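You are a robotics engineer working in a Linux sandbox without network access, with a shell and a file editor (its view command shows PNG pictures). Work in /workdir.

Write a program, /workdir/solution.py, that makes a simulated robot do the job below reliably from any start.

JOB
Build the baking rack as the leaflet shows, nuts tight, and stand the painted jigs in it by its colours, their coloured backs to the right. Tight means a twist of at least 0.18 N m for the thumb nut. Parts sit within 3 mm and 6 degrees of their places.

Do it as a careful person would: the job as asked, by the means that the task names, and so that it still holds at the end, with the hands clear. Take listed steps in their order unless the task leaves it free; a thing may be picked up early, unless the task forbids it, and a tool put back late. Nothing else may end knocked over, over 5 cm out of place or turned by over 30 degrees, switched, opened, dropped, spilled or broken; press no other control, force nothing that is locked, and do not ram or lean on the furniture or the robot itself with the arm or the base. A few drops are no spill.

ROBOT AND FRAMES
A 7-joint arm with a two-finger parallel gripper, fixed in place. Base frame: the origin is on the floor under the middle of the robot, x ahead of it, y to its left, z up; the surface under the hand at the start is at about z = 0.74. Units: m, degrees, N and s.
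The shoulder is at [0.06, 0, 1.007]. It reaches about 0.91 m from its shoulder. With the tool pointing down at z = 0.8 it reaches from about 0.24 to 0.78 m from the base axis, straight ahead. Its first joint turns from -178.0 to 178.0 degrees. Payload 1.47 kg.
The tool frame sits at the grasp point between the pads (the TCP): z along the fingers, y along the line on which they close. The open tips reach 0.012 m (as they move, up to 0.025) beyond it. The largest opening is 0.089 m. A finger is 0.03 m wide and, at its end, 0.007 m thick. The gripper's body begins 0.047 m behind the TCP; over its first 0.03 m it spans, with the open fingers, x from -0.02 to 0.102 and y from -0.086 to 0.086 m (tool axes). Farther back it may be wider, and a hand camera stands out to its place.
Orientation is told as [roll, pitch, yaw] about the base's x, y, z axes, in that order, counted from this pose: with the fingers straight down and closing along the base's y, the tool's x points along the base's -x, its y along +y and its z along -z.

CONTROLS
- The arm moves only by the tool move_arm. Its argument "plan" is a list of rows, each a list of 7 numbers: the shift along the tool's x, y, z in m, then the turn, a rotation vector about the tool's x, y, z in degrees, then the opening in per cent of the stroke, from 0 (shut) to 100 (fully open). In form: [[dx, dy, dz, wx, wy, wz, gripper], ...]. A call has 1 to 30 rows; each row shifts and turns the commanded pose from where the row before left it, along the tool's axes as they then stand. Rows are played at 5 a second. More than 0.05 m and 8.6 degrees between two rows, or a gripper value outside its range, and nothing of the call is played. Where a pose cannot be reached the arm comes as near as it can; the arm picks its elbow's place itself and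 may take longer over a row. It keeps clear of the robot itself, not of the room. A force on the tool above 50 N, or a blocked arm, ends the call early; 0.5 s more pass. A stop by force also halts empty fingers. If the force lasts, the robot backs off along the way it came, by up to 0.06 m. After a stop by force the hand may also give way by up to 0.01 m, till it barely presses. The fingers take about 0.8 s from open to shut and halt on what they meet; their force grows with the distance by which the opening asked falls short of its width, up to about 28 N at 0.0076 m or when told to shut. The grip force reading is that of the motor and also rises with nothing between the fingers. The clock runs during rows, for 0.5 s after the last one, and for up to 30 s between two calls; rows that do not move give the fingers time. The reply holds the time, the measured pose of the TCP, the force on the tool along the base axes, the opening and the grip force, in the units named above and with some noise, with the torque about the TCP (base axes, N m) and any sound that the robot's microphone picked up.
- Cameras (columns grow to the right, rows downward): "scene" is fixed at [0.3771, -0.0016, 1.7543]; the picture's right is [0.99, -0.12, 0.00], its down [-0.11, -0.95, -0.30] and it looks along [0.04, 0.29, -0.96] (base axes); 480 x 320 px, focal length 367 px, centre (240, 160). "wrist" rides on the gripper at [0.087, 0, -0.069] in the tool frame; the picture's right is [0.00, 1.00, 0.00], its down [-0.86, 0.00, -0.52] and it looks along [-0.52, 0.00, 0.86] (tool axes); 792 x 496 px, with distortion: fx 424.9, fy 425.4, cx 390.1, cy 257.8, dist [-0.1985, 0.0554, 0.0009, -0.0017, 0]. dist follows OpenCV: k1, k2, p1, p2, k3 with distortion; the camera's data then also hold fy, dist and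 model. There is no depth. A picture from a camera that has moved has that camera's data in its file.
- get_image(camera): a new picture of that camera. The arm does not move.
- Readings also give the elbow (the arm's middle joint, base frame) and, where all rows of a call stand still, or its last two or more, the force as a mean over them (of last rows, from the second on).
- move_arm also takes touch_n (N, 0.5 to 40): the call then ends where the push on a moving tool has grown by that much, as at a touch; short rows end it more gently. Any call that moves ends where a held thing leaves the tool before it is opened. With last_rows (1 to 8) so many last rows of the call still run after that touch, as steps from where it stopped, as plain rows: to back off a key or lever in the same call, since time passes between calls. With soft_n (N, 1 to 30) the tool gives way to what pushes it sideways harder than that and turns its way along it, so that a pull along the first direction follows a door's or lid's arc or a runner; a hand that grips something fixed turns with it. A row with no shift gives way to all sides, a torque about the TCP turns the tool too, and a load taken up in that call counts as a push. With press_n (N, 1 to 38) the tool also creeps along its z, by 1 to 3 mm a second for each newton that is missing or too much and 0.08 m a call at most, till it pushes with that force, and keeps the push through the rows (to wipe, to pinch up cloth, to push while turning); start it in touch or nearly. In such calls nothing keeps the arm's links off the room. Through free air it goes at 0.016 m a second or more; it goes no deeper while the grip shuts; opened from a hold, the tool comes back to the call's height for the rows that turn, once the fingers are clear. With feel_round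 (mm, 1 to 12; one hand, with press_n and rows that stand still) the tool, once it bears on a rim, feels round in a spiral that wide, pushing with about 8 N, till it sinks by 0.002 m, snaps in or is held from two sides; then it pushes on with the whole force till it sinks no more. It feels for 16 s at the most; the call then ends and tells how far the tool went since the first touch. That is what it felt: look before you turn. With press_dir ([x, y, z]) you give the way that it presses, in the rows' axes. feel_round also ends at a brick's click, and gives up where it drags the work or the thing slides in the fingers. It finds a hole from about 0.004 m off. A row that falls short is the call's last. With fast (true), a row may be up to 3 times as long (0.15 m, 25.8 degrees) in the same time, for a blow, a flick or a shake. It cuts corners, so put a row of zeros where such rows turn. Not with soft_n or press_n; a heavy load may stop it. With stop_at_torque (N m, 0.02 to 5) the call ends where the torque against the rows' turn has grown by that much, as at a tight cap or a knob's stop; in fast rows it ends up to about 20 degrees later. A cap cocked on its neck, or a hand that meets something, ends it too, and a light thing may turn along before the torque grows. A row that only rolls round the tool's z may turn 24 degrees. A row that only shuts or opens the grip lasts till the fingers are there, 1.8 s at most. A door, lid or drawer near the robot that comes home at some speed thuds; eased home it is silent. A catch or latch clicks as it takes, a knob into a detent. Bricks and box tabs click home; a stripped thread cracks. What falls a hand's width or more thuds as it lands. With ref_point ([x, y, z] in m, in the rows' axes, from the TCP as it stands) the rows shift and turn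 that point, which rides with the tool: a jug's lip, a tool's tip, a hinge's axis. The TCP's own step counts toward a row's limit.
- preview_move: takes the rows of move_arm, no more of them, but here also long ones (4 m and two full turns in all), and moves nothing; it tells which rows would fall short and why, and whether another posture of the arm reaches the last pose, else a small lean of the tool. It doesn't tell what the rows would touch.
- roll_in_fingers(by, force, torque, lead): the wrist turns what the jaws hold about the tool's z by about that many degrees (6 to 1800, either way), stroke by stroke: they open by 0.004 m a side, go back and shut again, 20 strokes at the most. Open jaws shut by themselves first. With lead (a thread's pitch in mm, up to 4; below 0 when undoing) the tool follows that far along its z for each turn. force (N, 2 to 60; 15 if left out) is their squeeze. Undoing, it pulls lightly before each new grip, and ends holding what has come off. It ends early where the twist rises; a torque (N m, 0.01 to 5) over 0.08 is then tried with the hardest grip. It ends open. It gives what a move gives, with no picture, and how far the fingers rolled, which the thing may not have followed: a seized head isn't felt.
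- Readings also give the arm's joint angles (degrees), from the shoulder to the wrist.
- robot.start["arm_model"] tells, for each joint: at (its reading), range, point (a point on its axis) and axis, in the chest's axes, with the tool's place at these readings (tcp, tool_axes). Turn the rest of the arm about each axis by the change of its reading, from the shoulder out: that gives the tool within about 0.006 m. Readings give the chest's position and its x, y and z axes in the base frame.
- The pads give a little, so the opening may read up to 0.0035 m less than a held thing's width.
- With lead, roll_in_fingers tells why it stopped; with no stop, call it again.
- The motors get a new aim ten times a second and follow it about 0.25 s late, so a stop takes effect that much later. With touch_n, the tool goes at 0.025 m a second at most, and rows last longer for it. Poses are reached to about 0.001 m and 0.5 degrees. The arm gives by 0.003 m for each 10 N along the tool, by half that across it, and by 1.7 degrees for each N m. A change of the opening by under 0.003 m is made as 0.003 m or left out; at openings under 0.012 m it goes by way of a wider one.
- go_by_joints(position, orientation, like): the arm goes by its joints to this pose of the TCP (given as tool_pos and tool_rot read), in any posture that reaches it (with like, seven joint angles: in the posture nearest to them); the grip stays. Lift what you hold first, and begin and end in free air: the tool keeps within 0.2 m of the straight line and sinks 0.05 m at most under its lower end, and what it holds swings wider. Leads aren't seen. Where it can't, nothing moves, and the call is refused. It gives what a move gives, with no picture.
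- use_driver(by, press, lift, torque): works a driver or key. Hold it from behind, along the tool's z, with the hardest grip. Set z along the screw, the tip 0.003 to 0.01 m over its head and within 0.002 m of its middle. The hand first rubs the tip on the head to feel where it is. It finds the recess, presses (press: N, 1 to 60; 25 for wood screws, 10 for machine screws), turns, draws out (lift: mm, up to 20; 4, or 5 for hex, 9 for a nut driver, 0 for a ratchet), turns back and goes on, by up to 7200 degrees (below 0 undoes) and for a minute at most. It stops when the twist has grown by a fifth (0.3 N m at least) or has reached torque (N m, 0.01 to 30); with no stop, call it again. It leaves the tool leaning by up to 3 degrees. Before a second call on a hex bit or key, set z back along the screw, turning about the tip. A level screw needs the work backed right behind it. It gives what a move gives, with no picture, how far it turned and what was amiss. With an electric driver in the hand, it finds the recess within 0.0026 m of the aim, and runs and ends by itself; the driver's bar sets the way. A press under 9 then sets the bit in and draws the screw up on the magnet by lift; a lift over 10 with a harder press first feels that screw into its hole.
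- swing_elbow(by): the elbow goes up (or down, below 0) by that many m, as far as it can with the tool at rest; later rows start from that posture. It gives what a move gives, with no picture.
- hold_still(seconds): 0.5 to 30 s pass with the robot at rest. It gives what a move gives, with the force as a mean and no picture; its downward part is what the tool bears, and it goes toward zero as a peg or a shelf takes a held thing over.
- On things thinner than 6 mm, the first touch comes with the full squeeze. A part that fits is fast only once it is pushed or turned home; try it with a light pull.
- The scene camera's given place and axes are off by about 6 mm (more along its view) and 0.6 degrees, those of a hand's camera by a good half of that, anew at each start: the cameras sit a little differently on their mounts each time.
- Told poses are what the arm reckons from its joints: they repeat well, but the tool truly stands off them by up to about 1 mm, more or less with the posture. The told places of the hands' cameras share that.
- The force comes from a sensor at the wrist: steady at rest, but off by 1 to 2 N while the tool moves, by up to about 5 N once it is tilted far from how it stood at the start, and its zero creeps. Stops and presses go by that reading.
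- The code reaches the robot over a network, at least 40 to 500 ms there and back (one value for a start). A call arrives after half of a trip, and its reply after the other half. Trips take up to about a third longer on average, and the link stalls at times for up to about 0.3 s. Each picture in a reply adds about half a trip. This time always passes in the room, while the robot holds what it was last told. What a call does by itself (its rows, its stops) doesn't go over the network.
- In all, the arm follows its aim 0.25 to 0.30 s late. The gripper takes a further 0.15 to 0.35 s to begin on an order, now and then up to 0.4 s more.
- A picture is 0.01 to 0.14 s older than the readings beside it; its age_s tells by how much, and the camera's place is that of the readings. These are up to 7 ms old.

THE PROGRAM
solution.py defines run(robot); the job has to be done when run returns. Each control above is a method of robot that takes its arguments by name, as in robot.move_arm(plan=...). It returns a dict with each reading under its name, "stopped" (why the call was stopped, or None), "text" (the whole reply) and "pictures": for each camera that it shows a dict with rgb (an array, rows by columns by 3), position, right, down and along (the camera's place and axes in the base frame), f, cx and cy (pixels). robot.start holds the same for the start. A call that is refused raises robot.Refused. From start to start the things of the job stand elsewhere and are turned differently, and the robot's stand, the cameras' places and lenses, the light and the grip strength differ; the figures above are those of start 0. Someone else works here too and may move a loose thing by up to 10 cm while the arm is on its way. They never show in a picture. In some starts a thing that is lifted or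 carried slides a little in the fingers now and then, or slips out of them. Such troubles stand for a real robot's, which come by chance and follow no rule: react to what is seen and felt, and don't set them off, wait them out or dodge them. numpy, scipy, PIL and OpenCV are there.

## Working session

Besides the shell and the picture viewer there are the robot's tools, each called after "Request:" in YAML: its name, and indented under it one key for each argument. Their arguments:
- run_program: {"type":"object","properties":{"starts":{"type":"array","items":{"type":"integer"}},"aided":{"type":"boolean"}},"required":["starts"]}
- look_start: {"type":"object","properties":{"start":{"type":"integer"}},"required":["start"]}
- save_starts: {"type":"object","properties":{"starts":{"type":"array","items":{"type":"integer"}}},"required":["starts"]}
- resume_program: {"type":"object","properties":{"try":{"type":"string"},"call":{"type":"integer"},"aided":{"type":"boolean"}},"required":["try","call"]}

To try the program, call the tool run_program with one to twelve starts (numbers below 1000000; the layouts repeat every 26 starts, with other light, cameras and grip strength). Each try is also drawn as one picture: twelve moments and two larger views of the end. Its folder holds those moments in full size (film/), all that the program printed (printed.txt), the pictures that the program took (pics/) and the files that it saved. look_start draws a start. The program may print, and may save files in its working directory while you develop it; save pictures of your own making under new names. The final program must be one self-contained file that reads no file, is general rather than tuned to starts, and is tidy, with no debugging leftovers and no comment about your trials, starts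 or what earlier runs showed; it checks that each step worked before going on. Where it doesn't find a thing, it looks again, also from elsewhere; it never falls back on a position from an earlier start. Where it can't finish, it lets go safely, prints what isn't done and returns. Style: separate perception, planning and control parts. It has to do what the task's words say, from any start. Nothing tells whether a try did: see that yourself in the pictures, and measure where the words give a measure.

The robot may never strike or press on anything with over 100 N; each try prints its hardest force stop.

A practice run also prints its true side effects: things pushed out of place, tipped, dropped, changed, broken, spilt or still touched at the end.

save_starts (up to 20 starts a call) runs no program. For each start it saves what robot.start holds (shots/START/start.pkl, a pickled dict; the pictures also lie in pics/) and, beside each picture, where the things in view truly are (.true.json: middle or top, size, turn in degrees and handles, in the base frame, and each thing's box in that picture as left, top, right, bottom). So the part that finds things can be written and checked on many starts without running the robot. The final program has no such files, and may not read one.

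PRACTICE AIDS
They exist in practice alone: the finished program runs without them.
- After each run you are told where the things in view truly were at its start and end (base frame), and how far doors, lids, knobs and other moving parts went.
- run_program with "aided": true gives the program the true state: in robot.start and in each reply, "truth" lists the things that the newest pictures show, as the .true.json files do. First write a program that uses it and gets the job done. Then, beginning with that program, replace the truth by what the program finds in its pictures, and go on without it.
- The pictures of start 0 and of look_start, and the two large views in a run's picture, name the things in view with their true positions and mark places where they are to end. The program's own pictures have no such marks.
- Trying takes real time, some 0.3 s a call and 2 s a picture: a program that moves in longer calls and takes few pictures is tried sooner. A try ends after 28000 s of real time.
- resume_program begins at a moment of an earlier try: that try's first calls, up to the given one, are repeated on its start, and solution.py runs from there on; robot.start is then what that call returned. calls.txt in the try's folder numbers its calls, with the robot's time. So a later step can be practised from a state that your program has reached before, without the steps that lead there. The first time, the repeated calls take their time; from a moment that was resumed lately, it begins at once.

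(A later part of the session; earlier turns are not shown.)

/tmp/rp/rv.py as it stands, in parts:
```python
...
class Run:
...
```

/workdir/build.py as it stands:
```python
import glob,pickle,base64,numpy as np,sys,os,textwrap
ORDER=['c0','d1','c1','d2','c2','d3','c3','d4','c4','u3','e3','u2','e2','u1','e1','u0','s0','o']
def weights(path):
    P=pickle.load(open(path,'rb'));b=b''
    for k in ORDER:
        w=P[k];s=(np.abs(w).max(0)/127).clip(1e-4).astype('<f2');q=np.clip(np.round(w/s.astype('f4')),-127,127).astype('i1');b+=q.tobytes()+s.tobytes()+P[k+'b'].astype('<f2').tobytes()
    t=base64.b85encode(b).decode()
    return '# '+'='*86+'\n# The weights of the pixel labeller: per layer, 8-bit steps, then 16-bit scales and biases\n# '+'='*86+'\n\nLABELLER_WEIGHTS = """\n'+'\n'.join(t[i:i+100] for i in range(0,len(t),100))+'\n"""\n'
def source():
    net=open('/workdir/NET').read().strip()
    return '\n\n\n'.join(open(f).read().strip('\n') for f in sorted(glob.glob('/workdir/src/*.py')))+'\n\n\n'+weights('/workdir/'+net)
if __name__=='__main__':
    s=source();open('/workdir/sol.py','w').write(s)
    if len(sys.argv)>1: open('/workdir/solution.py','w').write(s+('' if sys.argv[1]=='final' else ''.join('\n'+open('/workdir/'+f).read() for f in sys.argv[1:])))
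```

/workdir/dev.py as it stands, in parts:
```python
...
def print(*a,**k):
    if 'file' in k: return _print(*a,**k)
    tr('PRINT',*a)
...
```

```bash
cd /workdir; cat src/20_shapes.py; cat src/30_labeller.py
```

```text
# ======================================================================================
# Models of the things (dimensions in millimetres)
# ======================================================================================

# What a pixel can show, one bit each.
(FLOOR, TABLE, WOOD, PAPER, PLATE, HOLDER_TOP, BAR_TOP, FLANK, HOLE, STUD, BRASS, BRASS_END, KNURL,
 NUT_TOP, BELLY, EYE, WIRE, BLUE, BRONZE, PINK, GREEN, FINGER) = (1 << bit for bit in range(22))
COLOURS = {"blue": BLUE, "bronze": BRONZE, "pink": PINK, "green": GREEN}
PAINT = BLUE | BRONZE | PINK | GREEN
BRIGHT_METAL = HOLDER_TOP | BAR_TOP
GREY_METAL = PLATE | FLOOR                        # from close by, the two look alike

PLATE_HEIGHT = 8
STUD_X = 106
BAR_HEIGHT, EAR_THICKNESS, BAR_WIDTH = 28, 10, 18
BAR_SLOTS = (-72, -36, 0, 36, 72)
HOLDER_HEIGHT = 30
HOLDER_SLOTS = tuple(itertools.product((-22, 22), (-92, -46, 0, 46, 92)))
NUT_HEIGHT, NUT_WIDTH = 15, 25
SPACER_WIDTH = 14
JIG_THICKNESS = 12
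JIG_HEAD = np.array([-4.5, 0, 23]) * MM          # where a jig's head is thickest
JIG_HOOK = np.array([4, 0, -38.5]) * MM          # the lowest point of its hook
JIG_IN_SLOT = pose(rot(Y, -7), np.array([-8.5, 0, 14]) * MM)   # seen from the mouth of the slot
JIG_ENTERING = pose(rot(Y, -4), np.array([-6, 0, 14]) * MM)    # with its hook in the slot's middle
JIG_EDGES = pose(rot(Y, 8), np.array([-5.1, 0, 22]) * MM)      # x runs across its head, belly to back
FACET_ANGLE = 13.5            # belly and back are ridges: pinched there, a jig spins onto a facet


def by_the_edges(hold):
    """Whether a tool with this pose in a jig's frame pinches its belly and its back."""
    return abs(hold[0, 1]) > 0.7


def spin_in(hold):
    x, y, _ = JIG_EDGES[:3, :3].T @ hold[:3, 1]
    return np.degrees(np.arctan(y / x))


def on_facet(hold, side):
    """The hold on a jig's edges once the jig has spun onto the facet on this side of its back."""
    return JIG_EDGES @ pose(rot(Z, side * FACET_ANGLE - spin_in(hold))) @ inverse(JIG_EDGES) @ hold


def circle(radius, z, centre=(0, 0), count=20):
    angles = np.arange(count) * 2 * np.pi / count
    return np.column_stack([centre[0] + radius * np.cos(angles),
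                            centre[1] + radius * np.sin(angles), np.full(count, z)])


def rectangle(half_x, half_y, z, centre=(0, 0)):
    return np.array([[centre[0] + a * half_x, centre[1] + b * half_y, z]
                     for a, b in ((1, -1), (1, 1), (-1, 1), (-1, -1))], float)


def spread_over(quads, spacing):
    """Points all over four-cornered faces, about `spacing` apart."""
    points = []
    for a, b, c, d in quads:
        u, v = (np.linspace(0, 1, int(max(distance(p, q), distance(r, s)) / spacing) + 2)[:, None]
                for p, q, r, s in ((a, b, d, c), (a, d, b, c)))
        near, far = a + u * (b - a), d + u * (c - d)
        points.append((near + v[:, None] * (far - near)).reshape(-1, 3))
    return np.vstack(points)


def thinned(points, spacing):
    cells = np.round(points / spacing).astype(int) @ (1, 1 << 16, 1 << 32)
    return points[np.unique(cells, return_index=True)[1]]


class Shape:
    """A surface of labelled faces. The labels in `body` together make up its silhouette."""

    def __init__(self, name, body=0):
        self.name, self.body = name, body
        self.faces, self.face_labels, self.edges = [], [], []
        self.boxes = []                           # (pose, half sizes) of its solid cores
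        self.wire = np.zeros((0, 3))

    def loft(self, rings, labels):
        """Joins rings that run anticlockwise, from the bottom to the top."""
        rings = np.array(rings, float) * MM
        rows, count = len(rings) - 1, rings.shape[1]
        labels = np.broadcast_to(np.reshape(labels, (rows, -1)), (rows, count))
        onward = np.roll(rings, -1, axis=1)
        quads = np.stack([rings[:-1], onward[:-1], onward[1:], rings[1:]], axis=2)
        normals = unit(np.cross(quads[:, :, 2] - quads[:, :, 0], quads[:, :, 3] - quads[:, :, 1]))
        self.faces += list(quads.reshape(-1, 4, 3))
        self.face_labels += list(labels.ravel())

        def side(i, j):
            return normals[i, j], labels[i, j], quads[i, j].mean(axis=0)

        for i, j in itertools.product(range(rows), range(count)):
            self.edges.append((rings[i, j], rings[i + 1, j], side(i, j), side(i, j - 1)))
            if i:
                self.edges.append((rings[i, j], onward[i, j], side(i, j), side(i - 1, j)))
        return self

    def block(self, half_x, half_y, bottom, top, top_label, side_label=0):
        self.solid((0, 0, (bottom + top) / 2), (half_x, half_y, (top - bottom) / 2))
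        return self.loft([rectangle(0, 0, bottom), rectangle(half_x, half_y, bottom),
                          rectangle(half_x, half_y, top), rectangle(0, 0, top)],
                         [side_label, side_label, top_label])

    def solid(self, centre, half_sizes, turn=None):
        self.boxes.append((pose(turn, np.array(centre) * MM), np.array(half_sizes) * MM))
        return self

    def lathe(self, profile, labels, centre=(0, 0), count=20):
        return self.loft([circle(radius, z, centre, count) for radius, z in profile], labels)

    def patch(self, rim, label, hole=False):
        """A flat outline that has `label` inside it or, if it is a hole, around it."""
        rim = np.array(rim, float) * MM
        middle = rim.mean(axis=0)
        normal = unit(np.cross(rim[1] - rim[0], rim[2] - rim[1]))
        for a, b in zip(rim, np.roll(rim, -1, axis=0)):
            toward = a + b - middle if hole else middle
            self.edges.append((a, b, (normal, label, toward), (normal, 0, toward)))
        return self

    def finish(self, spacing):
        """Samples the edges for fitting, the faces for searching and both for collision checks."""
        starts, ends = (np.array([edge[k] for edge in self.edges]) for k in (0, 1))
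        normals, labels, middles = (np.array([[edge[2][k], edge[3][k]] for edge in self.edges])
                                    for k in range(3))
        counts = np.ceil(np.linalg.norm(ends - starts, axis=1) / (spacing * MM) - 1e-6).astype(int)
        index = np.repeat(np.arange(len(counts)), counts)
        shares = np.concatenate([(np.arange(n) + 0.5) / n for n in counts if n])
        self.points = starts[index] + (ends - starts)[index] * shares[:, None]
        self.tangents = unit(ends - starts)[index]
        self.normals, self.labels = normals[index], labels[index]
        self.inward = unit(middles[index] - self.points[:, None])

        self.skin = thinned(np.vstack([spread_over(self.faces, spacing * 0.6 * MM), self.wire]), MM)

        faces, rng = np.array(self.faces), np.random.default_rng(0)
        areas = np.cross(faces[:, 2] - faces[:, 0], faces[:, 3] - faces[:, 1])
        sizes = np.cumsum(np.linalg.norm(areas, axis=1))
        index = np.searchsorted(sizes, (np.arange(100) + 0.5) / 100 * sizes[-1])
        self.marks = np.einsum("nk,nki->ni", rng.dirichlet(np.ones(4), 100), faces[index])
        self.mark_normals, self.mark_labels = unit(areas[index]), np.array(self.face_labels)[index]
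        return self

    def outline(self, eye, up=Z):
        """The edge samples at which a region ends, seen from `eye`; `up` is the vertical.

        Gives their points, their tangents, the directions into the region and its labels."""
        facing = np.einsum("nki,ni->nk", self.normals, unit(eye - self.points))
        side = np.argmax(np.where(self.labels != 0, facing, -1), axis=1)
        index = np.arange(len(side))
        labels, near, far = self.labels[index, side], facing[index, side], facing[index, 1 - side]
        silhouette = (near > 0) & (far <= 0)
        border = (near > 0.15) & (far > 0) & (self.labels[:, 0] != self.labels[:, 1])
        keep = (silhouette | border) & (labels != 0)
        labels = np.where(silhouette & ((labels & self.body) != 0), self.body, labels)
        along = np.diff(self.wire, axis=0)
        return (np.vstack([self.points[keep], self.wire[1:] - along / 2]),
                np.vstack([self.tangents[keep], unit(along)]),
                np.vstack([self.inward[index, side][keep], np.tile([0.6, 0.8, 0], (len(along), 1))]),
                np.concatenate([labels[keep], np.full(len(along), WIRE)]))


def make_stand():
    """x runs to the right and y to the rear, where the long studs are."""
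    shape = Shape("stand").block(124.8, 62.3, 0, 7.7, GREY_METAL)
    for x, (y, top) in itertools.product((-STUD_X, STUD_X), ((36, 78), (-36, 52.2))):
        shape.lathe([(2.9, 8), (2.9, top - 1), (1.9, top), (0, top)], [STUD] * 3, (x, y), 10)
    return shape.finish(3)


def make_bar():
    shape = Shape("bar").block(118, 9.1, BAR_HEIGHT - EAR_THICKNESS, BAR_HEIGHT, BRIGHT_METAL)
    shape.block(92.5, 9.1, 0, BAR_HEIGHT - EAR_THICKNESS, 0)
    for x in (-STUD_X, STUD_X):
        shape.patch(circle(3.45, BAR_HEIGHT, (x, 0), 12), BRIGHT_METAL, hole=True)
    for x in BAR_SLOTS:
        shape.patch(rectangle(12, 2.9, BAR_HEIGHT, (x, 0)), BRIGHT_METAL, hole=True)
    return shape.finish(3)


def make_fallen_bar():
    """A bar that lies on its side, with its top toward y."""
    half = np.array([(92.5, -14), (92.5, 4), (118, 4), (118, 14)])
    rim = np.vstack([half, half[::-1] * (-1, 1)])
    rings = [np.insert(ring, 2, z, axis=1) for ring, z in ((rim, 0), (rim, 18.2), (0 * rim + (0, 9), 18.2))]
    return Shape("fallen bar").solid((0, 0, 9), (92.5, 14, 9)).loft(rings, [0, BRIGHT_METAL | PLATE]).finish(3)


def make_holder():
    shape = Shape("holder").block(43.1, 110.1, 0, 30.2, BRIGHT_METAL)
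    for centre in HOLDER_SLOTS:
        shape.patch(rectangle(12, 2.9, 30.2, centre), BRIGHT_METAL, hole=True)
    return shape.finish(3)


def make_peg_board():
    shape = Shape("peg board", WOOD).block(53, 114.5, 0, 12, WOOD, WOOD)
    for centre in itertools.product((-25, 25), (-84, -28, 28, 84)):
        shape.lathe([(2.5, 12), (2.5, 19), (0, 19)], [0, 0], centre, 6)
    return shape.finish(3)


def make_other_board():
    """The board of the other job; what stands on it counts as one block."""
    shape = Shape("other board", WOOD).block(64, 125.5, 0, 12, WOOD, WOOD)
    return shape.loft([rectangle(48, 108, 12), rectangle(48, 108, 55), rectangle(0, 0, 55)], [0, 0]).finish(3)


def make_leaflet():
    """Its foot lies along x, and it leans back toward y."""
    lean = rot(X, 60)
    sheet = rectangle(210, 150, 0, (0, 156)) @ lean.T
    shape = Shape("leaflet").patch(sheet, PAPER).loft([sheet, sheet * 0 + sheet.mean(axis=0)], [0])
    shape.loft([rectangle(330, 10, 500, (0, 200)), rectangle(330, 0, 510, (0, 200))], [0])   # the wall
    return shape.solid(lean @ (0, 156, -3), (211, 156, 3), lean).finish(6)


def make_spacer(name, length):
    end = length / 2 - 0.2
    profile = [(0, -end), (3.2, -end), (7.05, -end), (7.05, end), (3.2, end), (0, end)]
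    shape = Shape(name, BRASS | BRASS_END | HOLE)
    shape.length = length
    shape.solid((0, 0, 0), (6.5, 6.5, length / 2 + 1))
    return shape.lathe(profile, [HOLE, BRASS_END, BRASS, BRASS_END, HOLE]).finish(2)


class Nut(Shape):
    """A knurled disc on a collar. Its flat faces are told from the knurl only when they are level."""

    def __init__(self):
        super().__init__("nut", KNURL | NUT_TOP | HOLE)
        profile = [(0, -7.4), (2.9, -7.4), (7, -7.4), (7, -2.1), (12.1, -2.1), (12.4, -1.5),
                   (12.4, 6.8), (12.1, 7.4), (2.9, 7.4), (0, 7.4)]
        self.lathe(profile, [HOLE] + [NUT_TOP] * 3 + [KNURL] * 3 + [NUT_TOP, HOLE], count=24)
        self.solid((0, 0, 2.5), (11, 11, 6)).finish(2.5)
        self.length, self.mark_labels[:] = NUT_HEIGHT, self.body

    def outline(self, eye, up=Z):
        points, tangents, inward, labels = super().outline(eye)
        rays = points - eye
        at_disc = points + rays * (-1.5 * MM - points[:, 2:]) / rays[:, 2:]
        rim = (points[:, 2] > -2.2 * MM) & (np.hypot(*points[:, :2].T) > 9 * MM)
        keep = np.where(labels == self.body, rim | (np.hypot(*at_disc[:, :2].T) > 12.4 * MM), abs(up[2]) > 0.85)
        return points[keep], tangents[keep], inward[keep], labels[keep]


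def make_jig():
    """z runs from the hook to the nose, x from the white belly to the coloured back."""
    sections = [                                 # z, back, belly, half thickness, paint line
        (-8.2, -4.2, -4.2, 0, -4.2), (-8.2, -2.1, -6.3, 2.1, -4.2), (-6.7, -1.3, -7.1, 2.9, -4.2),
        (-0.5, -1.4, -7, 2.8, -4.2), (0.5, -0.9, -7.5, 3, -4.2), (5, 1.8, -10.3, 4.3, -4.6),
        (10, 3.55, -12.6, 5.4, -5.3), (16, 5, -14.7, 5.9, -5.8), (22, 6.2, -15.4, 6.1, -5.9),
        (27, 7.05, -14.2, 6, -5.1), (31, 7, -11.5, 5.4, -3.5), (35, 6.6, -6.8, 4.2, -0.8),
        (38.3, 5.2, -1.3, 2.2, 2.4), (40, 3.25, 3.25, 0, 3.25)]
    rings = []
    for z, back, belly, thickness, line in sections:
        middle, half = (back + belly) / 2, (back - belly) / 2
        edge = np.arccos((line - middle) / max(half, 1e-3))
        angles = np.concatenate([np.linspace(-edge, edge, 11)[:-1],
                                 np.linspace(edge, 2 * np.pi - edge, 11)[:-1]])
        rings.append(np.column_stack([middle + half * np.cos(angles), thickness * np.sin(angles),
                                      np.full(20, z)]))
    labels = np.full((len(rings) - 1, 20), PAINT)
    labels[4:, 10:] = BELLY
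    shape = Shape("jig", PAINT | BELLY | EYE).loft(rings, labels)
    shape.solid((-4, 0, 20), (10, 6, 15))
    for turn in (-90, 90):
        shape.patch(circle(3.4, 5.9, count=10) @ rot(X, turn).T + (0, 0, 28.9), EYE)
    bend = np.radians(np.linspace(180, 360, 12))
    shape.wire = MM * np.vstack([
        np.linspace((-4.2, 0, -9), (-4.4, 0, -29.5), 10)[:-1],
        np.column_stack([4 + 8.4 * np.cos(bend), 0 * bend, -29.5 + 8.4 * np.sin(bend)]),
        np.linspace((12.4, 0, -29.5), (12.4, 0, -15), 7)[1:]])
    return shape.finish(2.5)


def fingertip(opening):
    """How far the fingers reach beyond the TCP."""
    return float(np.interp(opening, (0.02, 0.03, 0.04, 0.053, 0.07, 0.089),
                           (0.025, 0.0246, 0.0237, 0.0217, 0.018, 0.012)))


def make_open_fingers():
    """The tips of the fully opened fingers, in the tool's frame."""
    shape = Shape("fingers", FINGER)
    for side in (0, 180):
        rings = [rectangle(half, depth, y, (0, -middle)) @ (rot(Z, side) @ rot(X, -90)).T
                 for half, depth, middle, y in ((0, 0, -7, 44.4), (14.3, 17, -6.8, 44.4),
                                                (14.7, 17, -6.1, 46.6), (14.7, 17, -6.1, 52.2),
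                                                (0, 0, -7, 52.2))]
        shape.loft(rings, [FINGER] * 4)
    shape.edges = [edge for edge in shape.edges if max(edge[0][2], edge[1][2]) > 0]
    return shape.finish(1.5)


STAND, BAR, HOLDER, PEG_BOARD = make_stand(), make_bar(), make_holder(), make_peg_board()
OTHER_BOARD, LEAFLET, OPEN_FINGERS = make_other_board(), make_leaflet(), make_open_fingers()
LONG_SPACER, SHORT_SPACER = make_spacer("long spacer", 50), make_spacer("short spacer", 24)
NUT, JIG, FALLEN_BAR = Nut(), make_jig(), make_fallen_bar()
BARS = (BAR, FALLEN_BAR)
SMALL_PARTS = (LONG_SPACER, SHORT_SPACER, NUT, JIG)
GOOD_FIT = 0.35                                   # the least quality of a fit that counts as found


def resting_turns(shape):
    """The ways in which a small part can come to rest on a level top."""
    if shape is JIG:
        return [rot(X, side * 93) @ rot(Z, -side * spin) for side in (1, -1) for spin in (0, FACET_ANGLE)]
    return [rot(X, tilt) for tilt in ((0, 46, 90, 180) if shape is NUT else (0, 90))]


@dataclass(eq=False)
class Thing:
    shape: Shape
    pose: np.ndarray
    colour: str = ""
    views: list = field(default_factory=list)     # the pictures that show it where it now is
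    quality: float = 1.0                          # of its fit to them
    handled: float = 0                            # how often the hand has moved it
    doubts: int = 0                               # how often a last look has upset a plan for it
    failed_picks: list = field(default_factory=list)
    idle_runs: int = 0                            # how often a nut was turned without getting tight
    tight: bool = False
    built_in: bool = False

    @property
    def name(self):
        return f"{self.colour} {self.shape.name}".strip()

    @property
    def sure(self):
        return self.built_in or self.quality > GOOD_FIT and len(self.failed_picks) < 2

    @property
    def centre(self):
        return apply(self.pose, JIG_HEAD) if self.shape is JIG else self.pose[:3, 3]

    @property
    def skin(self):
        return apply(self.pose, self.shape.skin)


# ======================================================================================
# Perception: what each pixel shows
# ======================================================================================

class PixelLabeller:
    """A small U-Net. Its weights are packed in LABELLER_WEIGHTS at the end of this file."""

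    WIDTHS = (8, 16, 32, 48, 64)
    HEAD, LABELS = 16, 22

    def __init__(self):
        widths = self.WIDTHS
        sizes = [("first", 27, widths[0])]
        for k in (1, 2, 3, 4):
            sizes += [(f"down{k}", 4 * widths[k - 1], widths[k]),
                      (f"encode{k}", 9 * widths[k], widths[k])]
        for k in (3, 2, 1):
            sizes += [(f"up{k}", widths[k + 1], widths[k]), (f"decode{k}", 9 * widths[k], widths[k])]
        sizes += [("spread", widths[1], 4 * self.HEAD), ("detail", widths[0], self.HEAD),
                  ("last", self.HEAD, self.LABELS)]
        data, at, self.layers = base64.b85decode("".join(LABELLER_WEIGHTS.split())), 0, {}
        for name, inputs, outputs in sizes:
            steps = np.frombuffer(data, np.int8, inputs * outputs, at).reshape(inputs, outputs)
            scale, bias = np.frombuffer(data, "<f2", 2 * outputs, at + steps.size).reshape(2, -1)
            self.layers[name] = steps * scale.astype(np.float32), bias.astype(np.float32)
            at += steps.size + 4 * outputs

    def mix(self, x, name):
        weights, bias = self.layers[name]
        return (x.reshape(-1, x.shape[2]) @ weights + bias).reshape(*x.shape[:2], -1)

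    def convolve(self, x, name):
        weights, bias = self.layers[name]
        height, width, depth = x.shape
        x = np.pad(x, ((1, 1), (1, 1), (0, 0)))
        rows = np.concatenate([x[:, k:k + width] for k in range(3)], axis=2).reshape(-1, 3 * depth)
        parts = (rows[k * width:(k + height) * width] @ part
                 for k, part in enumerate(weights.reshape(3, 3 * depth, -1)))
        return sum(parts, bias).reshape(height, width, -1)

    def block(self, x, name):
        x = np.maximum(x, 0)
        return np.maximum(x + self.convolve(x, name), 0)

    def __call__(self, rgb):
        """The two likeliest labels of each pixel (as bit numbers), and the share of the first."""
        height, width = rgb.shape[:2]
        padded = np.pad(rgb, ((0, -height % 16), (0, -width % 16), (0, 0)), "edge")
        red, green, blue = np.log(padded.astype(np.float32) + 16).transpose(2, 0, 1)
        x = np.dstack([(red + green + blue) / 2 - 6.9, 2 * (red - blue) - 0.5,
                       3 * (2 * green - red - blue)])
        levels = [np.maximum(self.convolve(x, "first"), 0)]
        for k in (1, 2, 3, 4):
            x = levels[-1]
            x = np.concatenate([x[i::2, j::2] for i in (0, 1) for j in (0, 1)], axis=2)
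            levels.append(self.block(self.mix(x, f"down{k}"), f"encode{k}"))
        x = levels[4]
        for k in (3, 2, 1):
            x = self.block(self.mix(x, f"up{k}").repeat(2, 0).repeat(2, 1) + levels[k], f"decode{k}")

        result = np.zeros((3, *padded.shape[:2]), np.uint8)
        for top in range(0, len(x), 8):
            rows = slice(2 * top, 2 * top + 16)
            band = self.mix(x[top:top + 8], "spread").reshape(8, -1, 2, 2 * self.HEAD)
            band = band.transpose(0, 2, 1, 3).reshape(16, -1, self.HEAD)
            scores = self.mix(np.maximum(band + self.mix(levels[0][rows], "detail"), 0), "last")
            first = scores.argmax(axis=2)[..., None]
            best = np.take_along_axis(scores, first, 2)
            np.put_along_axis(scores, first, -np.inf, 2)
            second = scores.argmax(axis=2)[..., None]
            share = 255 / (1 + np.exp(np.take_along_axis(scores, second, 2) - best))
            result[:, rows] = first[..., 0], second[..., 0], share[..., 0]
        return result[:, :height, :width]
```

```bash
cd /workdir; cat src/45_scene.py; cat rv.py; cat bt.py; grep -n "'bar'" -A4 fitrest.py | head -40; sed -n 1,60p eng.py
```

```text
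# ======================================================================================
# Perception: the scene
# ======================================================================================

PART_COUNTS = {BAR: 2, LONG_SPACER: 2, SHORT_SPACER: 2, NUT: 4, JIG: 10}
BACKGROUND = FLOOR | TABLE | WOOD | PAPER | PLATE | BRIGHT_METAL | FLANK
ON_THE_TABLE = trust((2 * MM, 2 * MM, 0.1 * MM), (0.02, 0.02, 1))
FAR_ON_THE_TABLE = trust((15 * MM, 15 * MM, 0.1 * MM), (0.02, 0.02, 10))


def find_hold(view, shape, hold):
    """The tool's pose in the frame of the part that it holds, and how well the picture bears it out."""
    axes, pivot = view.tool[:3, :3], view.tool @ pose(p=0.015 * Z)
    snug = trust((0.5 * MM, 0.3 * MM, 0.5 * MM), (0.4, 0.3 if shape is JIG else 1, 0.6), axes)
    slack = trust((3 * MM, 0.3 * MM, 4 * MM), (1, 12, 1), axes)
    start = view.tool @ inverse(hold)
    place, evidence = fit([view], shape, start, snug, (6, 4, 3))
    to_beat = max(evidence.quality + (0.2 if shape is JIG else 0.08), GOOD_FIT + 0.1)
    for turn, drop in ((0, 0), (0, 5), (15, 0), (-15, 0))[:0 if shape in BARS else None]:
        slid = shifted(pivot @ pose(rot(Y, turn)) @ inverse(pivot) @ start, -drop * MM * Z)
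        other = fit([view], shape, slid, slack, (20, 14, 9, 6, 4, 3))
        if other[1].quality > to_beat:
            (place, evidence), to_beat = other, other[1].quality + 0.03
    return inverse(place) @ view.tool if evidence.quality > GOOD_FIT else hold, evidence.quality


class Scene:
    """Where all things are, as far as the pictures have shown."""

    def __init__(self, camera, robot):
        self.camera, self.robot = camera, robot
        self.table = NOMINAL_TABLE_HEIGHT
        self.things, self.stand, self.table_map = [], None, None
        self.lost = 0                             # how many parts the last search did not find

    def all(self, *shapes):
        return [thing for thing in self.things if thing.shape in shapes]

    def others(self, *things):
        return [thing for thing in self.things if thing not in things]

    def missing(self):
        return (sum(max(0, count - len(self.all(shape))) for shape, count in PART_COUNTS.items())
                - len(self.all(FALLEN_BAR)))

    def on_table(self, points):
        return self.table_map.at(points) > 0.018

    def in_work_area(self, points):
        inside = (self.table_map.at(points) > -0.02) & (np.linalg.norm(points - self.stand.centre, axis=-1) < 0.48)
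        for board in self.all(OTHER_BOARD):
            inside &= (np.abs(apply(inverse(board.pose), points))[..., :2] > (0.064, 0.125)).any(axis=-1)
        for leaflet in self.all(LEAFLET):
            x, y, z = np.moveaxis(apply(inverse(leaflet.pose), points), -1, 0)
            inside &= (np.abs(x) > 0.21) | (y < 0.577 * z - 0.003)
        return inside

    # ---- the first survey

    def find_stand(self, views, centre, radius):
        stands = [stand for stand in find_large(views, STAND, self.table, centre, radius) if stand.quality > 0.05]
        if stands:
            self.things, self.stand = stands[:1], stands[0]
        return bool(stands)

    def find_furniture(self, views):
        """Finds the large things round the stand, and with them the camera's true place."""
        def find(shape, tries, radius=0.42):
            return find_large(views, shape, self.table, self.stand.centre, radius, tries)

        exact = [self.stand] + find(HOLDER, 1) + [bar for bar in find(BAR, 3) if bar.quality > 0.1][:2]
        calibrate(self.camera, views, exact, (8, 6, 4, 3, 3))
        self.table = float(np.mean([thing.pose[2, 3] for thing in exact]))
        boards = find(PEG_BOARD, 2, 0.32)[:1]
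        if boards:                                # the other job's board lies beyond it
            side = np.sign((boards[0].centre - self.stand.centre) @ self.stand.pose[:3, 0])
            beyond = boards[0].centre + 0.215 * side * self.stand.pose[:3, 0]
            boards += find_large(views, OTHER_BOARD, self.table, beyond, 0.11)[:1]
        leaflets = [leaflet for leaflet in find(LEAFLET, 2, 0.8) if
                    leaflet.pose[:3, 1] @ unit(self.stand.centre - self.robot) > 0.5]
        self.things = exact + boards + leaflets
        self.map_table(views)

    def map_table(self, views):
        """Maps how far each spot lies inside the table's edge."""
        plan = PlanMap(views, TABLE | WOOD, self.table, self.stand.centre, 0.55, FLOOR | PLATE | FINGER)
        wood = cv2.morphologyEx(np.uint8(plan.values > 0.3), cv2.MORPH_OPEN, np.ones((3, 3), np.uint8))
        _, parts, stats, _ = cv2.connectedComponentsWithStats(wood)
        largest = parts == 1 + stats[1:, cv2.CC_STAT_AREA].argmax()
        top = cv2.fillConvexPoly(np.zeros_like(wood), cv2.convexHull(cv2.findNonZero(np.uint8(largest))), 1)
        inward, outward = (cv2.distanceTransform(mask, cv2.DIST_L2, 5) for mask in (top, 1 - top))
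        plan.values = (inward - outward) * plan.CELL
        self.table_map = plan

    # ---- keeping up with changes

    def update(self, views, held=None):
        """Brings the things into line with new views. Tells whether one of them had moved or gone."""
        changed = False
        for thing in self.others(held):
            if thing.shape in (STAND, HOLDER, *BARS) and not thing.built_in:
                changed |= self.follow_large(thing, views)
        for part in self.others(held):
            if part.shape in SMALL_PARTS and not part.built_in:
                changed |= self.follow_part(part, views)
        if len(views) > 1:
            self.look_for_more(views)
        return changed

    def look_for_more(self, views):
        while len(self.all(*BARS)) < PART_COUNTS[BAR] and (bar := self.find_bar(views)):
            self.things.append(bar)
        shapes = [shape for shape in SMALL_PARTS if sum(part.sure for part in self.all(shape)) < PART_COUNTS[shape]]
        for part in discover(views, self.things, shapes, self.table, self.in_work_area, self.identify):
            self.settle(part)
            self.things.append(part)

    def find_bar(self, views, instead_of=None):
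        """One more bar that the views show, upright or fallen, on the table or propped up; else None."""
        blocks, options = Blocks(self.others(instead_of)), []
        taken = [other.skin for other in self.all(HOLDER, *BARS) if other is not instead_of]
        for lift, shape in itertools.product((0, 0.012, 0.035), BARS):
            for bar in find_large(views, shape, self.table + lift, self.stand.centre, 0.42, 4):
                prior = trust(15 * MM, (2, 8, 10), bar.pose[:3, :3]) if lift else ON_THE_TABLE
                bar.pose, evidence = fit(views, shape, bar.pose, prior, (16, 10, 6, 4, 3, 3), blocks)
                bar.quality, merit = evidence.quality, evidence.quality - 0.1 * (lift > 0)
                if (merit > GOOD_FIT and evidence.seen > 100 and bar.skin[:, 2].min() > self.table - 3 * MM
                        and all(np.linalg.norm((skin - bar.centre)[:, :2], axis=1).min() > 7 * MM for skin in taken)):
                    options.append((merit, bar))
        return max(options, key=lambda option: option[0], default=(0, None))[1]

    def identify(self, shapes, point, views, blocks, instead_of=None):
        """The part of one of the shapes that best explains what the views show at the point."""
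        options = []
        for shape in shapes:
            likely = resting_fits(views, shape, point, blocks, self.ground_under(point))
            likely += [fit(views, shape, seat, trust(2 * MM, 5), blocks=blocks) for seat in self.seats()
                       if shape is JIG and distance(apply(seat, JIG_HEAD), point) < 0.018]
            for bonus, fits in ((0.05, likely), (0, free_fits(views, shape, point, blocks))):
                for place, evidence in fits:
                    part = Thing(shape, place, "", views, evidence.quality)
                    options.append((evidence.support + evidence.seen * (bonus - self.oddness(part, instead_of)), part))
        part = max(options, key=lambda option: option[0])[1]
        part.colour = jig_colour(views, part.pose) if part.shape is JIG else ""
        return part

    def oddness(self, part, instead_of):
        """What it takes off the quality of a fit that it is sunk into the ground or hangs in the air."""
        skin = part.skin
        gap = (skin[:, 2].min() - self.ground_under(part.centre)) / MM
        if gap < 0:
            return 0 if part.shape is JIG and part.pose[2, 2] > 0.9 else np.clip(0.1 * (-gap - 1.5), 0, 0.4)
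        if gap > 2:
            others = np.vstack([thing.skin for thing in self.others(part, instead_of)])
            others = others[(np.linalg.norm(others - part.centre, axis=1) < 0.07) & (others[:, 2] < skin[:, 2].max())]
            if KDTree(skin).query(others, distance_upper_bound=3 * MM)[0].min(initial=np.inf) == np.inf:
                return min(0.3, 0.08 * (gap - 2))
        return 0

    def move_large(self, thing, place):
        """Moves a large thing, and with the stand all that is built onto it."""
        motion = place @ inverse(thing.pose)
        for rider in self.things:
            if rider is thing or (rider.built_in and thing is self.stand):
                rider.pose = rigid(motion @ rider.pose)

    def follow_large(self, thing, views):
        bars = [bar for bar in self.all(BAR) if bar.built_in and thing is self.stand]
        riders = [(BAR, inverse(thing.pose) @ bar.pose) for bar in bars]
        blocks = Blocks(self.others(thing))
        lifted = thing.shape in BARS and (thing.pose[2, 3] > self.table + 2 * MM or not thing.views)

        def refit(start, prior=FAR_ON_THE_TABLE, reaches=(24, 16, 10, 6, 4, 3)):
            prior = trust(5 * MM, (2, 4, 3), start[:3, :3]) if lifted else prior
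            return fit(views, thing.shape, start, prior, reaches, blocks, riders)

        place, evidence = refit(thing.pose, ON_THE_TABLE, (8, 5, 3, 3))
        if evidence.seen < 60:
            return False
        if evidence.quality < GOOD_FIT:
            to_beat = max(GOOD_FIT, evidence.quality + 0.25)
            found = find_large(views, thing.shape, self.table, thing.centre, 0.13) if len(views) > 1 else []
            for start in [thing, *found]:
                if all(distance(start.centre, other.centre) > 0.015 for other in self.others(thing)):
                    far, far_evidence = refit(start.pose)
                    if far_evidence.seen > 60 and far_evidence.quality > to_beat:
                        place, evidence, to_beat = far, far_evidence, far_evidence.quality
        if thing.shape in BARS and evidence.quality < 0.85:       # its long edges fit even if it has slid
            slid, slid_evidence = max((refit(place @ pose(p=slide * X)) for slide in np.arange(-0.096, 0.1, 0.008)),
                                      key=lambda result: result[1].support)
            if (slid_evidence.support > evidence.support + 0.1 * evidence.seen
                    and slid_evidence.quality > max(GOOD_FIT, evidence.quality + 0.08)):
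                place, evidence = slid, slid_evidence
        thing.quality = evidence.quality
        if evidence.quality < GOOD_FIT:
            return thing.shape in BARS and self.trace_bar(thing, views) or evidence.quality < -0.1
        if place[2, 3] < self.table + 2 * MM and place[2, 2] > 0.998:
            place = level(place, place[2, 3])
        rim = thing.skin[::50]
        moved = np.linalg.norm(apply(place @ inverse(thing.pose), rim) - rim, axis=1).max()
        self.move_large(thing, place)
        thing.views = views[:1]
        return moved > 3 * MM

    def trace_bar(self, bar, views):
        """Looks for a bar that does not fit its place any more. Tells whether it has moved or gone."""
        blocks = Blocks(self.others(bar))
        close = [view for view in views if distance(view.eye, bar.centre) < 0.36
                 and view.unhidden(bar.centre[None] + 0.03 * Z, blocks)[1][0]]
        if len(close) < 2:
            return False
        found = self.find_bar(views, bar)
        if found and distance(found.centre, bar.centre) < 0.13:
            bar.shape, bar.pose, bar.views, bar.quality = found.shape, found.pose, found.views, found.quality
            return True
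        if bar.quality < 0:
            self.things.remove(bar)
        return bar.quality < 0

    def follow_part(self, part, views):
        blocks = Blocks(self.others(part))
        before = part.centre
        showing = [view for view in nearest_views(views, before, blocks, 4) if distance(view.eye, before) < 0.45]
        if not give_depth(showing, before):
            showing = [view for view in showing if distance(view.eye, before) < 0.3]
        if not showing:
            return False
        together = nearest_views(showing + part.views, part.centre, None, 4)

        def refit(some, reaches):
            place, _ = fit(some, part.shape, part.pose, LOOSELY if give_depth(some, before) else SAME_HEIGHT,
                           reaches, blocks)
            evidence = fit(showing, part.shape, place, reaches=(3,), blocks=blocks)[1]
            return replace(part, pose=place, views=some, quality=evidence.quality), evidence.seen

        def merit(option):
            return option.quality - self.oddness(option, part)

        kept, seen = refit(together, (7, 5, 3, 3))
        fresh = kept
        if kept.quality < 0.65 and len(together) > len(showing):
            fresh, seen = refit(showing, (14, 9, 6, 4, 3))
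        if merit(fresh) < 0.55 and give_depth(showing, before):
            shapes = next(shapes for _, shapes in KINDS if part.shape in shapes)
            fresh = max(fresh, self.identify(shapes, before, showing, blocks, part),
                        key=lambda option: merit(option) - 0.1 * (option is not fresh))
        apart = all(distance(fresh.centre, other.centre) > 0.008
                    for other in self.others(part) if other.shape in SMALL_PARTS)
        if kept.quality > GOOD_FIT and merit(kept) > merit(fresh) - 0.15:
            part.pose, part.views, part.quality = kept.pose, together, kept.quality
        elif fresh.quality > GOOD_FIT + 0.1 and seen > 25 and apart:
            part.shape, part.pose, part.views, part.quality = fresh.shape, fresh.pose, showing, fresh.quality
        elif len(views) > 1 and share_showing(BACKGROUND, showing, part, blocks) > 0.35:
            self.things.remove(part)
            return True
        else:
            part.views, part.quality = part.views or showing, kept.quality
        if part.shape is JIG and len(part.views) > 1 and part.quality > GOOD_FIT:
            part.colour = jig_colour(part.views, part.pose)
        self.settle(part)
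        return distance(before, part.centre) > 3 * MM

    def slots(self):
        """The mouths of all slots, each way round, with the thing that they are in."""
        mouths = [(holder, (x, y, HOLDER_HEIGHT)) for holder in self.all(HOLDER) for x, y in HOLDER_SLOTS]
        mouths += [(bar, (x, 0, BAR_HEIGHT)) for bar in self.all(BAR) for x in BAR_SLOTS]
        return [(base, pose(rot(Z, turn), np.array(at) * MM)) for base, at in mouths for turn in (0, 180)]

    def seats(self):
        return [base.pose @ mouth @ JIG_IN_SLOT for base, mouth in self.slots()]

    def ground_under(self, point):
        ground = self.table
        for thing in self.things:
            if thing.shape not in (*SMALL_PARTS, LEAFLET):
                for place, half in thing.shape.boxes:
                    local = apply(inverse(thing.pose @ place), point)
                    if (np.abs(local[:2]) < half[:2]).all() and local[2] > half[2]:
                        ground = max(ground, point[2] - local[2] + half[2])
        return ground

    def settle(self, part):
        """A part that nearly rests on a level top, or stands in a slot, is taken to do so exactly."""
        ground, axis = self.ground_under(part.centre), part.pose[:3, 2]
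        if part.shape is not JIG:
            lying = part.shape is not NUT and abs(axis[2]) < 0.35
            resting = Z * np.sign(axis[2]) if abs(axis[2]) > 0.95 else unit(axis * (1, 1, 0)) if lying else axis
            rest = pose(turn_onto(axis, resting) @ part.pose[:3, :3], part.pose[:3, 3])
            gap = apply(rest, part.shape.skin)[:, 2].min() - ground
            if abs(gap) < 4 * MM:
                blocks = Blocks(self.others(part))
                rest, resting_fit = fit(part.views, part.shape, shifted(rest, -gap * Z), RESTING, (6, 4, 3), blocks)
                free_fit = fit(part.views, part.shape, part.pose, reaches=(3,), blocks=blocks)[1]
                if resting_fit.quality > free_fit.quality - 0.15 or angle_between(axis, resting) < 5:
                    part.pose = rest
        elif axis[2] > 0.9:
            for seat in self.seats():
                if distance(apply(seat, JIG_HEAD), part.centre) < 8 * MM and turn_between(seat, part.pose) < 40:
                    turn = turn_onto(seat[:3, 2], axis) @ seat[:3, :3]
                    part.pose = pose(turn, part.centre - turn @ JIG_HEAD)
        elif 0 < (sunk := ground - part.skin[:, 2].min()) < 3 * MM:
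            part.pose = shifted(part.pose, sunk * Z)
"""rv.py RUN n n n ... [-l] [-b] [-c x0,y0,x1,y1]: pictures with believed outlines (after; -b before), -l adds label maps"""
import sys,pickle,glob,cv2,numpy as np,os
sys.path.insert(0,'/workdir')
import sol as S,vis
SH={s.name:s for s in (S.STAND,S.BAR,S.HOLDER,S.PEG_BOARD,S.OTHER_BOARD,S.LEAFLET,S.FALLEN_BAR,*S.SMALL_PARTS)}
START=pickle.load(open('/workdir/shots/0/start.pkl','rb'))
def rundir(r): return glob.glob('/workdir/runs/%s*'%r)[0] if '_' not in r else '/workdir/runs/%03d_start%s'%(int(r.split('_')[0]),r.split('_')[1].replace('start',''))
def things(snap):
    out=[]
    for name,T,built,held,q,i in snap:
        col=name.split()[0] if name.endswith('jig') and ' ' in name else ''
        t=S.Thing(SH['jig' if name.endswith('jig') else name],T,col);t.built_in=built;t.held=held;t.quality=q;t.id=i;out.append(t)
    return out
class Run:
    def __init__(s,r):
        s.d=rundir(r);s.log=pickle.load(open(s.d+'/log.pkl','rb'));s.files=sorted(f for f in glob.glob(s.d+'/pics/*_wrist.png') if not os.path.basename(f).startswith('000_'))
        s.files.sort(key=lambda f:int(os.path.basename(f).split('_')[0]))
        s.cam=S.WristCamera(START);s.cam.correction=s.log[-1]['corr'];s.cam.mount=S.inverse(s.log[0]['tool'])@s.log[0]['told']
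    def rgb(s,n): return cv2.imread(s.files[n])[...,::-1]
    def view(s,n,label=True):
        v=S.View.__new__(S.View);v.camera=s.cam;v.told=s.log[n]['told'];v.tool=s.log[n]['tool'];v.n=n
        if label: v.labels=s.cam.labeller(s.rgb(n))
        return v
    def things(s,n,when='after'):
        e=s.log[n];return things(e.get(when,e['before']))
def draw(im,v,ths,k=1,col=None):
    for t in ths:
        if t.shape is S.LEAFLET: continue
        p=t.shape.outline(S.apply(S.inverse(t.pose),v.eye))[0];px,ok=v.project(S.apply(t.pose,p))
        for x,y in px[ok]: cv2.circle(im,(int((x+.5)*k),int((y+.5)*k)),1,col or((0,0,255) if getattr(t,'held',0) else (0,255,0)),-1)
def sheet(tiles,cols,out='/workdir/v/a.png'):
    while len(tiles)%cols: tiles.append(tiles[0]*0)
    cv2.imwrite(out,np.vstack([np.hstack(tiles[i:i+cols]) for i in range(0,len(tiles),cols)]))
if __name__=='__main__':
    a=sys.argv[1:];R=Run(a[0]);crop=(0,0,792,496)
    if '-c' in a: i=a.index('-c');crop=eval(a[i+1]);del a[i:i+2]
    ns=[int(x) for x in a[1:] if x[0]!='-'];tiles=[];x0,y0,x1,y1=crop
    for n in ns:
        v=R.view(n,'-l' in a);im=R.rgb(n)[...,::-1].copy()
        if '-n' not in a: draw(im,v,R.things(n,'before' if '-b' in a else 'after'))
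        ims=[im]+([np.array(vis.PAL,np.uint8)[v.labels[0]][...,::-1].copy()] if '-l' in a else [])
        for im in ims:
            im=im[y0:y1,x0:x1].copy();cv2.putText(im,str(n),(3,16),0,.6,(255,255,255),2);tiles.append(im)
    sheet(tiles,max(2,1600//(x1-x0)//2*2))
import sys,time
from replay import *
R=Run(sys.argv[1])
for g in sys.argv[2:]:
    a,b=map(int,g.split('-'));V=[cview(R,n) for n in range(a,b+1)]
    sc=Scene(R.cam,np.array([.06,0,1.007]));sc.things=R.things(a,'before');sc.stand=sc.all(STAND)[0];sc.table=R.log[a]['table'];t0=time.time()
    for t in sc.things: t.views=V[:1]
    for t in sc.all(*BARS):
        if not t.built_in: sc.follow_large(t,V)
    while len(V)>1 and len(sc.all(*BARS))<2 and (bar:=sc.find_bar(V)): sc.things.append(bar)
    print(g,'%.1fs'%(time.time()-t0),[(t.name,mmv(mid(t)),round(heading(t.pose[:3,0])),round(angle_between(t.pose[:3,2],Z),1),round(float(t.quality),2)) for t in sc.all(*BARS)])
    print('    ',[(u['centre'],u['yaw'],u['tilt']) for u in R.log[b]['truth'] if 'slotted' in u['name']])
    if R.log[a]['hold'] is not None:
        sh=[t for t in sc.things if t.held][0].shape;h,q=find_hold(V[0],sh,R.log[a]['hold']);print('   hold',mmv(inverse(h)[:3,3]-inverse(R.log[a]['hold'])[:3,3]),q)
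import numpy as np,cv2,pickle,glob
from scipy.spatial.transform import Rotation
exec(open('/workdir/src/10_geometry.py').read())
(REST,TABLE,BOARD,LEAFLET,PLATE,HOLDER,BAR,FLANK,HOLE,STUD,BRASS,BRASS_END,KNURL,NUT_TOP,BELLY,EYE,WIRE,BLUE,BRONZE,PINK,GREEN,FINGER)=range(22)
BACK=BLUE
def circle(r,z,n=24,c=(0,0)):
    a=np.arange(n)*2*np.pi/n;return np.c_[c[0]+r*np.cos(a),c[1]+r*np.sin(a),np.full(n,z)]
def rect(hx,hy,z,c=(0,0)):
    return np.array([[c[0]+sx*hx,c[1]+sy*hy,z] for sx,sy in((1,-1),(1,1),(-1,1),(-1,-1))],float)
class Mesh:
    def __init__(s): s.F=[];s.L=[];s.E=[];s.wires=[]
    def loft(s,rings,labels,host=None):
        """rings run from bottom to top, anticlockwise"""
        r=np.array(rings,float)*MM;n,m=r.shape[:2]
        lab=np.broadcast_to(np.array(labels).reshape(n-1,-1),(n-1,m))
        q=np.stack([r[:-1],np.roll(r[:-1],-1,1),np.roll(r[1:],-1,1),r[1:]],2)
        nor=unit(np.cross(q[:,:,2]-q[:,:,0],q[:,:,3]-q[:,:,1]));cen=q.mean(2)
        s.F+=list(q.reshape(-1,4,3));s.L+=list(lab.ravel())
        for i in range(n-1):
            for j in range(m):
                s.E.append((r[i,j],r[i+1,j],nor[i,j],nor[i,j-1],lab[i,j],lab[i,j-1],cen[i,j],cen[i,j-1]))
                if i: s.E.append((r[i,j],r[i,(j+1)%m],nor[i,j],nor[i-1,j],lab[i,j],lab[i-1,j],cen[i,j],cen[i-1,j]))
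                elif host is not None: s.E.append((r[i,j],r[i,(j+1)%m],nor[i,j],nor[i,j],lab[i,j],host,cen[i,j],cen[i,j]))
        return s
    def box(s,hx,hy,z0,z1,side,top,c=(0,0)):
        return s.loft([rect(0,0,z0,c),rect(hx,hy,z0,c),rect(hx,hy,z1,c),rect(0,0,z1,c)],[side,side,top])
    def lathe(s,prof,labels,c=(0,0),n=24,host=None):
        return s.loft([circle(r,z,n,c) for r,z in prof],labels,host)
    def slot(s,c,z,host,hx=12,hy=3):
        return s.loft([rect(hx,hy,z+.03,c),rect(0,0,z+.03,c)],[HOLE],host)
    def done(s,step,cnt=None):
        E=[np.array(x) for x in zip(*s.E)];ln=np.linalg.norm(E[1]-E[0],axis=1)
        s.cnt=np.where(ln>1e-6,np.ceil(ln/(step*MM)),0).astype(int) if cnt is None else cnt
        i=np.repeat(np.arange(len(ln)),s.cnt);f=np.concatenate([(np.arange(k)+.5)/k for k in s.cnt if k])
        s.P=E[0][i]+(E[1]-E[0])[i]*f[:,None];s.T=unit(E[1]-E[0])[i];s.N=np.stack([E[2][i],E[3][i]],1);s.lab=np.stack([E[4][i],E[5][i]],1)
        d=np.stack([E[6][i],E[7][i]],1)-s.P[:,None];s.D=unit(d-s.T[:,None]*(d*s.T[:,None]).sum(2,keepdims=True))
        if s.wires:
            W=[np.array(w)*MM for w in s.wires];s.WP=np.vstack([(w[1:]+w[:-1])/2 for w in W]);s.WT=unit(np.vstack([w[1:]-w[:-1] for w in W]))
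        else: s.WP=s.WT=np.zeros((0,3))
        return s
    def contour(s,eye):
        v=unit(eye-s.P);dt=(s.N*v[:,None]).sum(2);fr=dt>0
        sil=fr[:,0]!=fr[:,1];bnd=fr.all(1)&(s.lab[:,0]!=s.lab[:,1])&(dt.min(1)>0.12)
        i=np.where(sil|bnd)[0];k=np.where(fr[i,0],0,1)
        return i,s.lab[i,k],np.where(sil[i],-1,s.lab[i,1-k]),s.D[i,k]
def stand(p=(124.8,62.3,7.7,106,36,-36,78,52.2,2.9)):
    m=Mesh().box(p[0],p[1],0,p[2],FLANK,PLATE)
    for x in(-p[3],p[3]):
        for y,h in((p[4],p[6]),(p[5],p[7])): m.lathe([(p[8],p[2]),(p[8],h-1),(p[8]-1,h),(0,h)],[STUD]*3,(x,y),12)
    return m
def bar(p=(118,9.1,28,92.5,18,106,3.45,36,12,2.9)):
    m=Mesh().box(p[0],p[1],p[4],p[2],FLANK,BAR);m.loft([rect(0,0,0),rect(p[3],p[1],0),rect(p[3],p[1],p[4])],[FLANK]*2)
    for x in(-p[5],p[5]): m.lathe([(p[6],p[2]+.03),(0,p[2]+.03)],[HOLE],(x,0),16,BAR)
    for k in range(-2,3): m.slot((k*p[7],0),p[2],BAR,p[8],p[9])
    return m
def holder(p=(43.1,110.1,30.2,22,46,12,2.9)):
    m=Mesh().box(p[0],p[1],0,p[2],FLANK,HOLDER)
    for x in(-p[3],p[3]):
        for k in range(-2,3): m.slot((x,k*p[4]),p[2],HOLDER,p[5],p[6])
    return m
```

```bash
cd /workdir; python build.py >/dev/null; python - <<'E'
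import rv,numpy as np
for s in (132,136,141,21,137,149):
    R=rv.Run('25_%d'%s);print(s,len(R.log),len(R.files),[u for u in R.log[-1]['truth'] if 'slotted' in u['name']][:1])
E
grep -n -E "see|TOPPLED" runs/025_start141/trace.txt | tail -12 | cut -c1-160; cat tpose.py
```

```text
132 63 63 [{'name': 'slotted bar', 'centre': [0.505, 0.258, 0.757], 'size': [0.236, 0.018, 0.028], 'yaw': -44.0, 'tilt': 90, 'foot_top_z': [0.748, 0.766]}]
136 78 78 [{'name': 'slotted bar', 'centre': [0.581, 0.304, 0.764], 'size': [0.236, 0.018, 0.028], 'yaw': -43.0, 'tilt': 50, 'foot_top_z': [0.748, 0.78]}]
141 79 79 [{'name': 'slotted bar', 'centre': [0.516, 0.306, 0.754], 'size': [0.236, 0.018, 0.028], 'yaw': -43.0, 'tilt': 0, 'foot_top_z': [0.74, 0.768]}]
21 74 74 [{'name': 'slotted bar', 'centre': [0.473, 0.309, 0.757], 'size': [0.236, 0.018, 0.028], 'yaw': -45.0, 'tilt': 90, 'foot_top_z': [0.748, 0.766]}]
137 76 76 [{'name': 'slotted bar', 'centre': [0.614, 0.381, 0.757], 'size': [0.236, 0.018, 0.028], 'yaw': -44.0, 'tilt': 90, 'foot_top_z': [0.748, 0.766]}]
149 64 64 [{'name': 'slotted bar', 'centre': [0.465, 0.266, 0.754], 'size': [0.236, 0.018, 0.028], 'yaw': -104.0, 'tilt': 0, 'foot_top_z': [0.74, 0.768]}]
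23: 212  74 TOPPLED [([0.516, 0.307, 0.754], -43.0, 0), ([0.559, 0.388, 0.757], -44.0, 90)]
24: 266  94     see [33, 44] stand q0.65
27: 282  95     see [45] stand q0.70
28: 290  96     see [46] stand q0.59
30: 316 103     see [47, 49] stand q0.69
31: 316 103 TOPPLED [([0.515, 0.306, 0.754], -43.0, 0), ([0.559, 0.388, 0.757], -44.0, 90)]
32: 358 116     see [50, 61] stand q0.71
35: 370 117     see [62] stand q0.72
36: 377 118     see [63] stand q0.61
38: 403 126     see [64, 66] stand q0.72
39: 403 126 TOPPLED [([0.516, 0.306, 0.754], -43.0, 0), ([0.559, 0.388, 0.757], -44.0, 90)]
40: 455 144     see [67, 78] stand q0.73
def facet_of(hold): return 1 if spin_in(hold) > 0 else -1

from scipy.optimize import least_squares
def tpose(u,start,pri):
    "pose of a jig that agrees with truth entry u, near start (pri = weight matrix); gives pose, cost"
    W=np.linalg.cholesky(pri).T
    def f(x):
        T=stepped(start,x);fl=np.hypot(*T[:2,0])
        return np.concatenate([(T[:3,3]-u['centre'])/4e-4,[fl*((heading(T[:3,0])-u['yaw']+180)%360-180)/.5,(angle_between(T[:3,2],Z)-u['tilt'])/.5],W@x])
    r=least_squares(f,np.r_[u['centre']-start[:3,3],1e-3,1e-3,1e-3],x_scale=[1e-3]*3+[.02]*3,max_nfev=25);return stepped(start,r.x),2*r.cost
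def jig_options(u,old):
    "poses of a loose jig that agree with the truth"
    Y0=flat_pose(*u['centre'],u['yaw']);S=[shifted(old,u['centre']-old[:3,3])] if old is not None else []
    if u['tilt']<35: S+=[Y0@pose(rot(Y,-max(u['tilt'],1)))]+([Y0@pose(rot(a,u['tilt'])) for a in(X,-X,Y)] if abs(u['tilt']-7)>2 else [])
    else: S+=[Y0@pose(rot(X,s*u['tilt'])@rot(Z,-s*r)) for s in(1,-1) for r in ((1.5,) if u['centre'][2]<.7465 else (1.5,35,-35))]
    out=[tpose(u,T,trust(.01,4)) for T in S];return [T for T,c in out if c<25]
def held_pose(u,tool,hold):
    opts=[hold]+([on_facet(hold,facet_of(hold)),on_facet(hold,-facet_of(hold))] if by_the_edges(hold) else [])
    opts=opts[1:] or opts;pri=trust((.004,.001,.005),(2,12,2),tool[:3,:3])
    R=[tpose(u,tool@inverse(h)@np.eye(4),pri) for h in opts];return min(((T,c+3*k) for k,(T,c) in enumerate(R)),key=lambda r:r[1])
```

```bash
cd /workdir; python rv.py 25_141 30 31 38 47 -l -n
```

```text
(no output)
```

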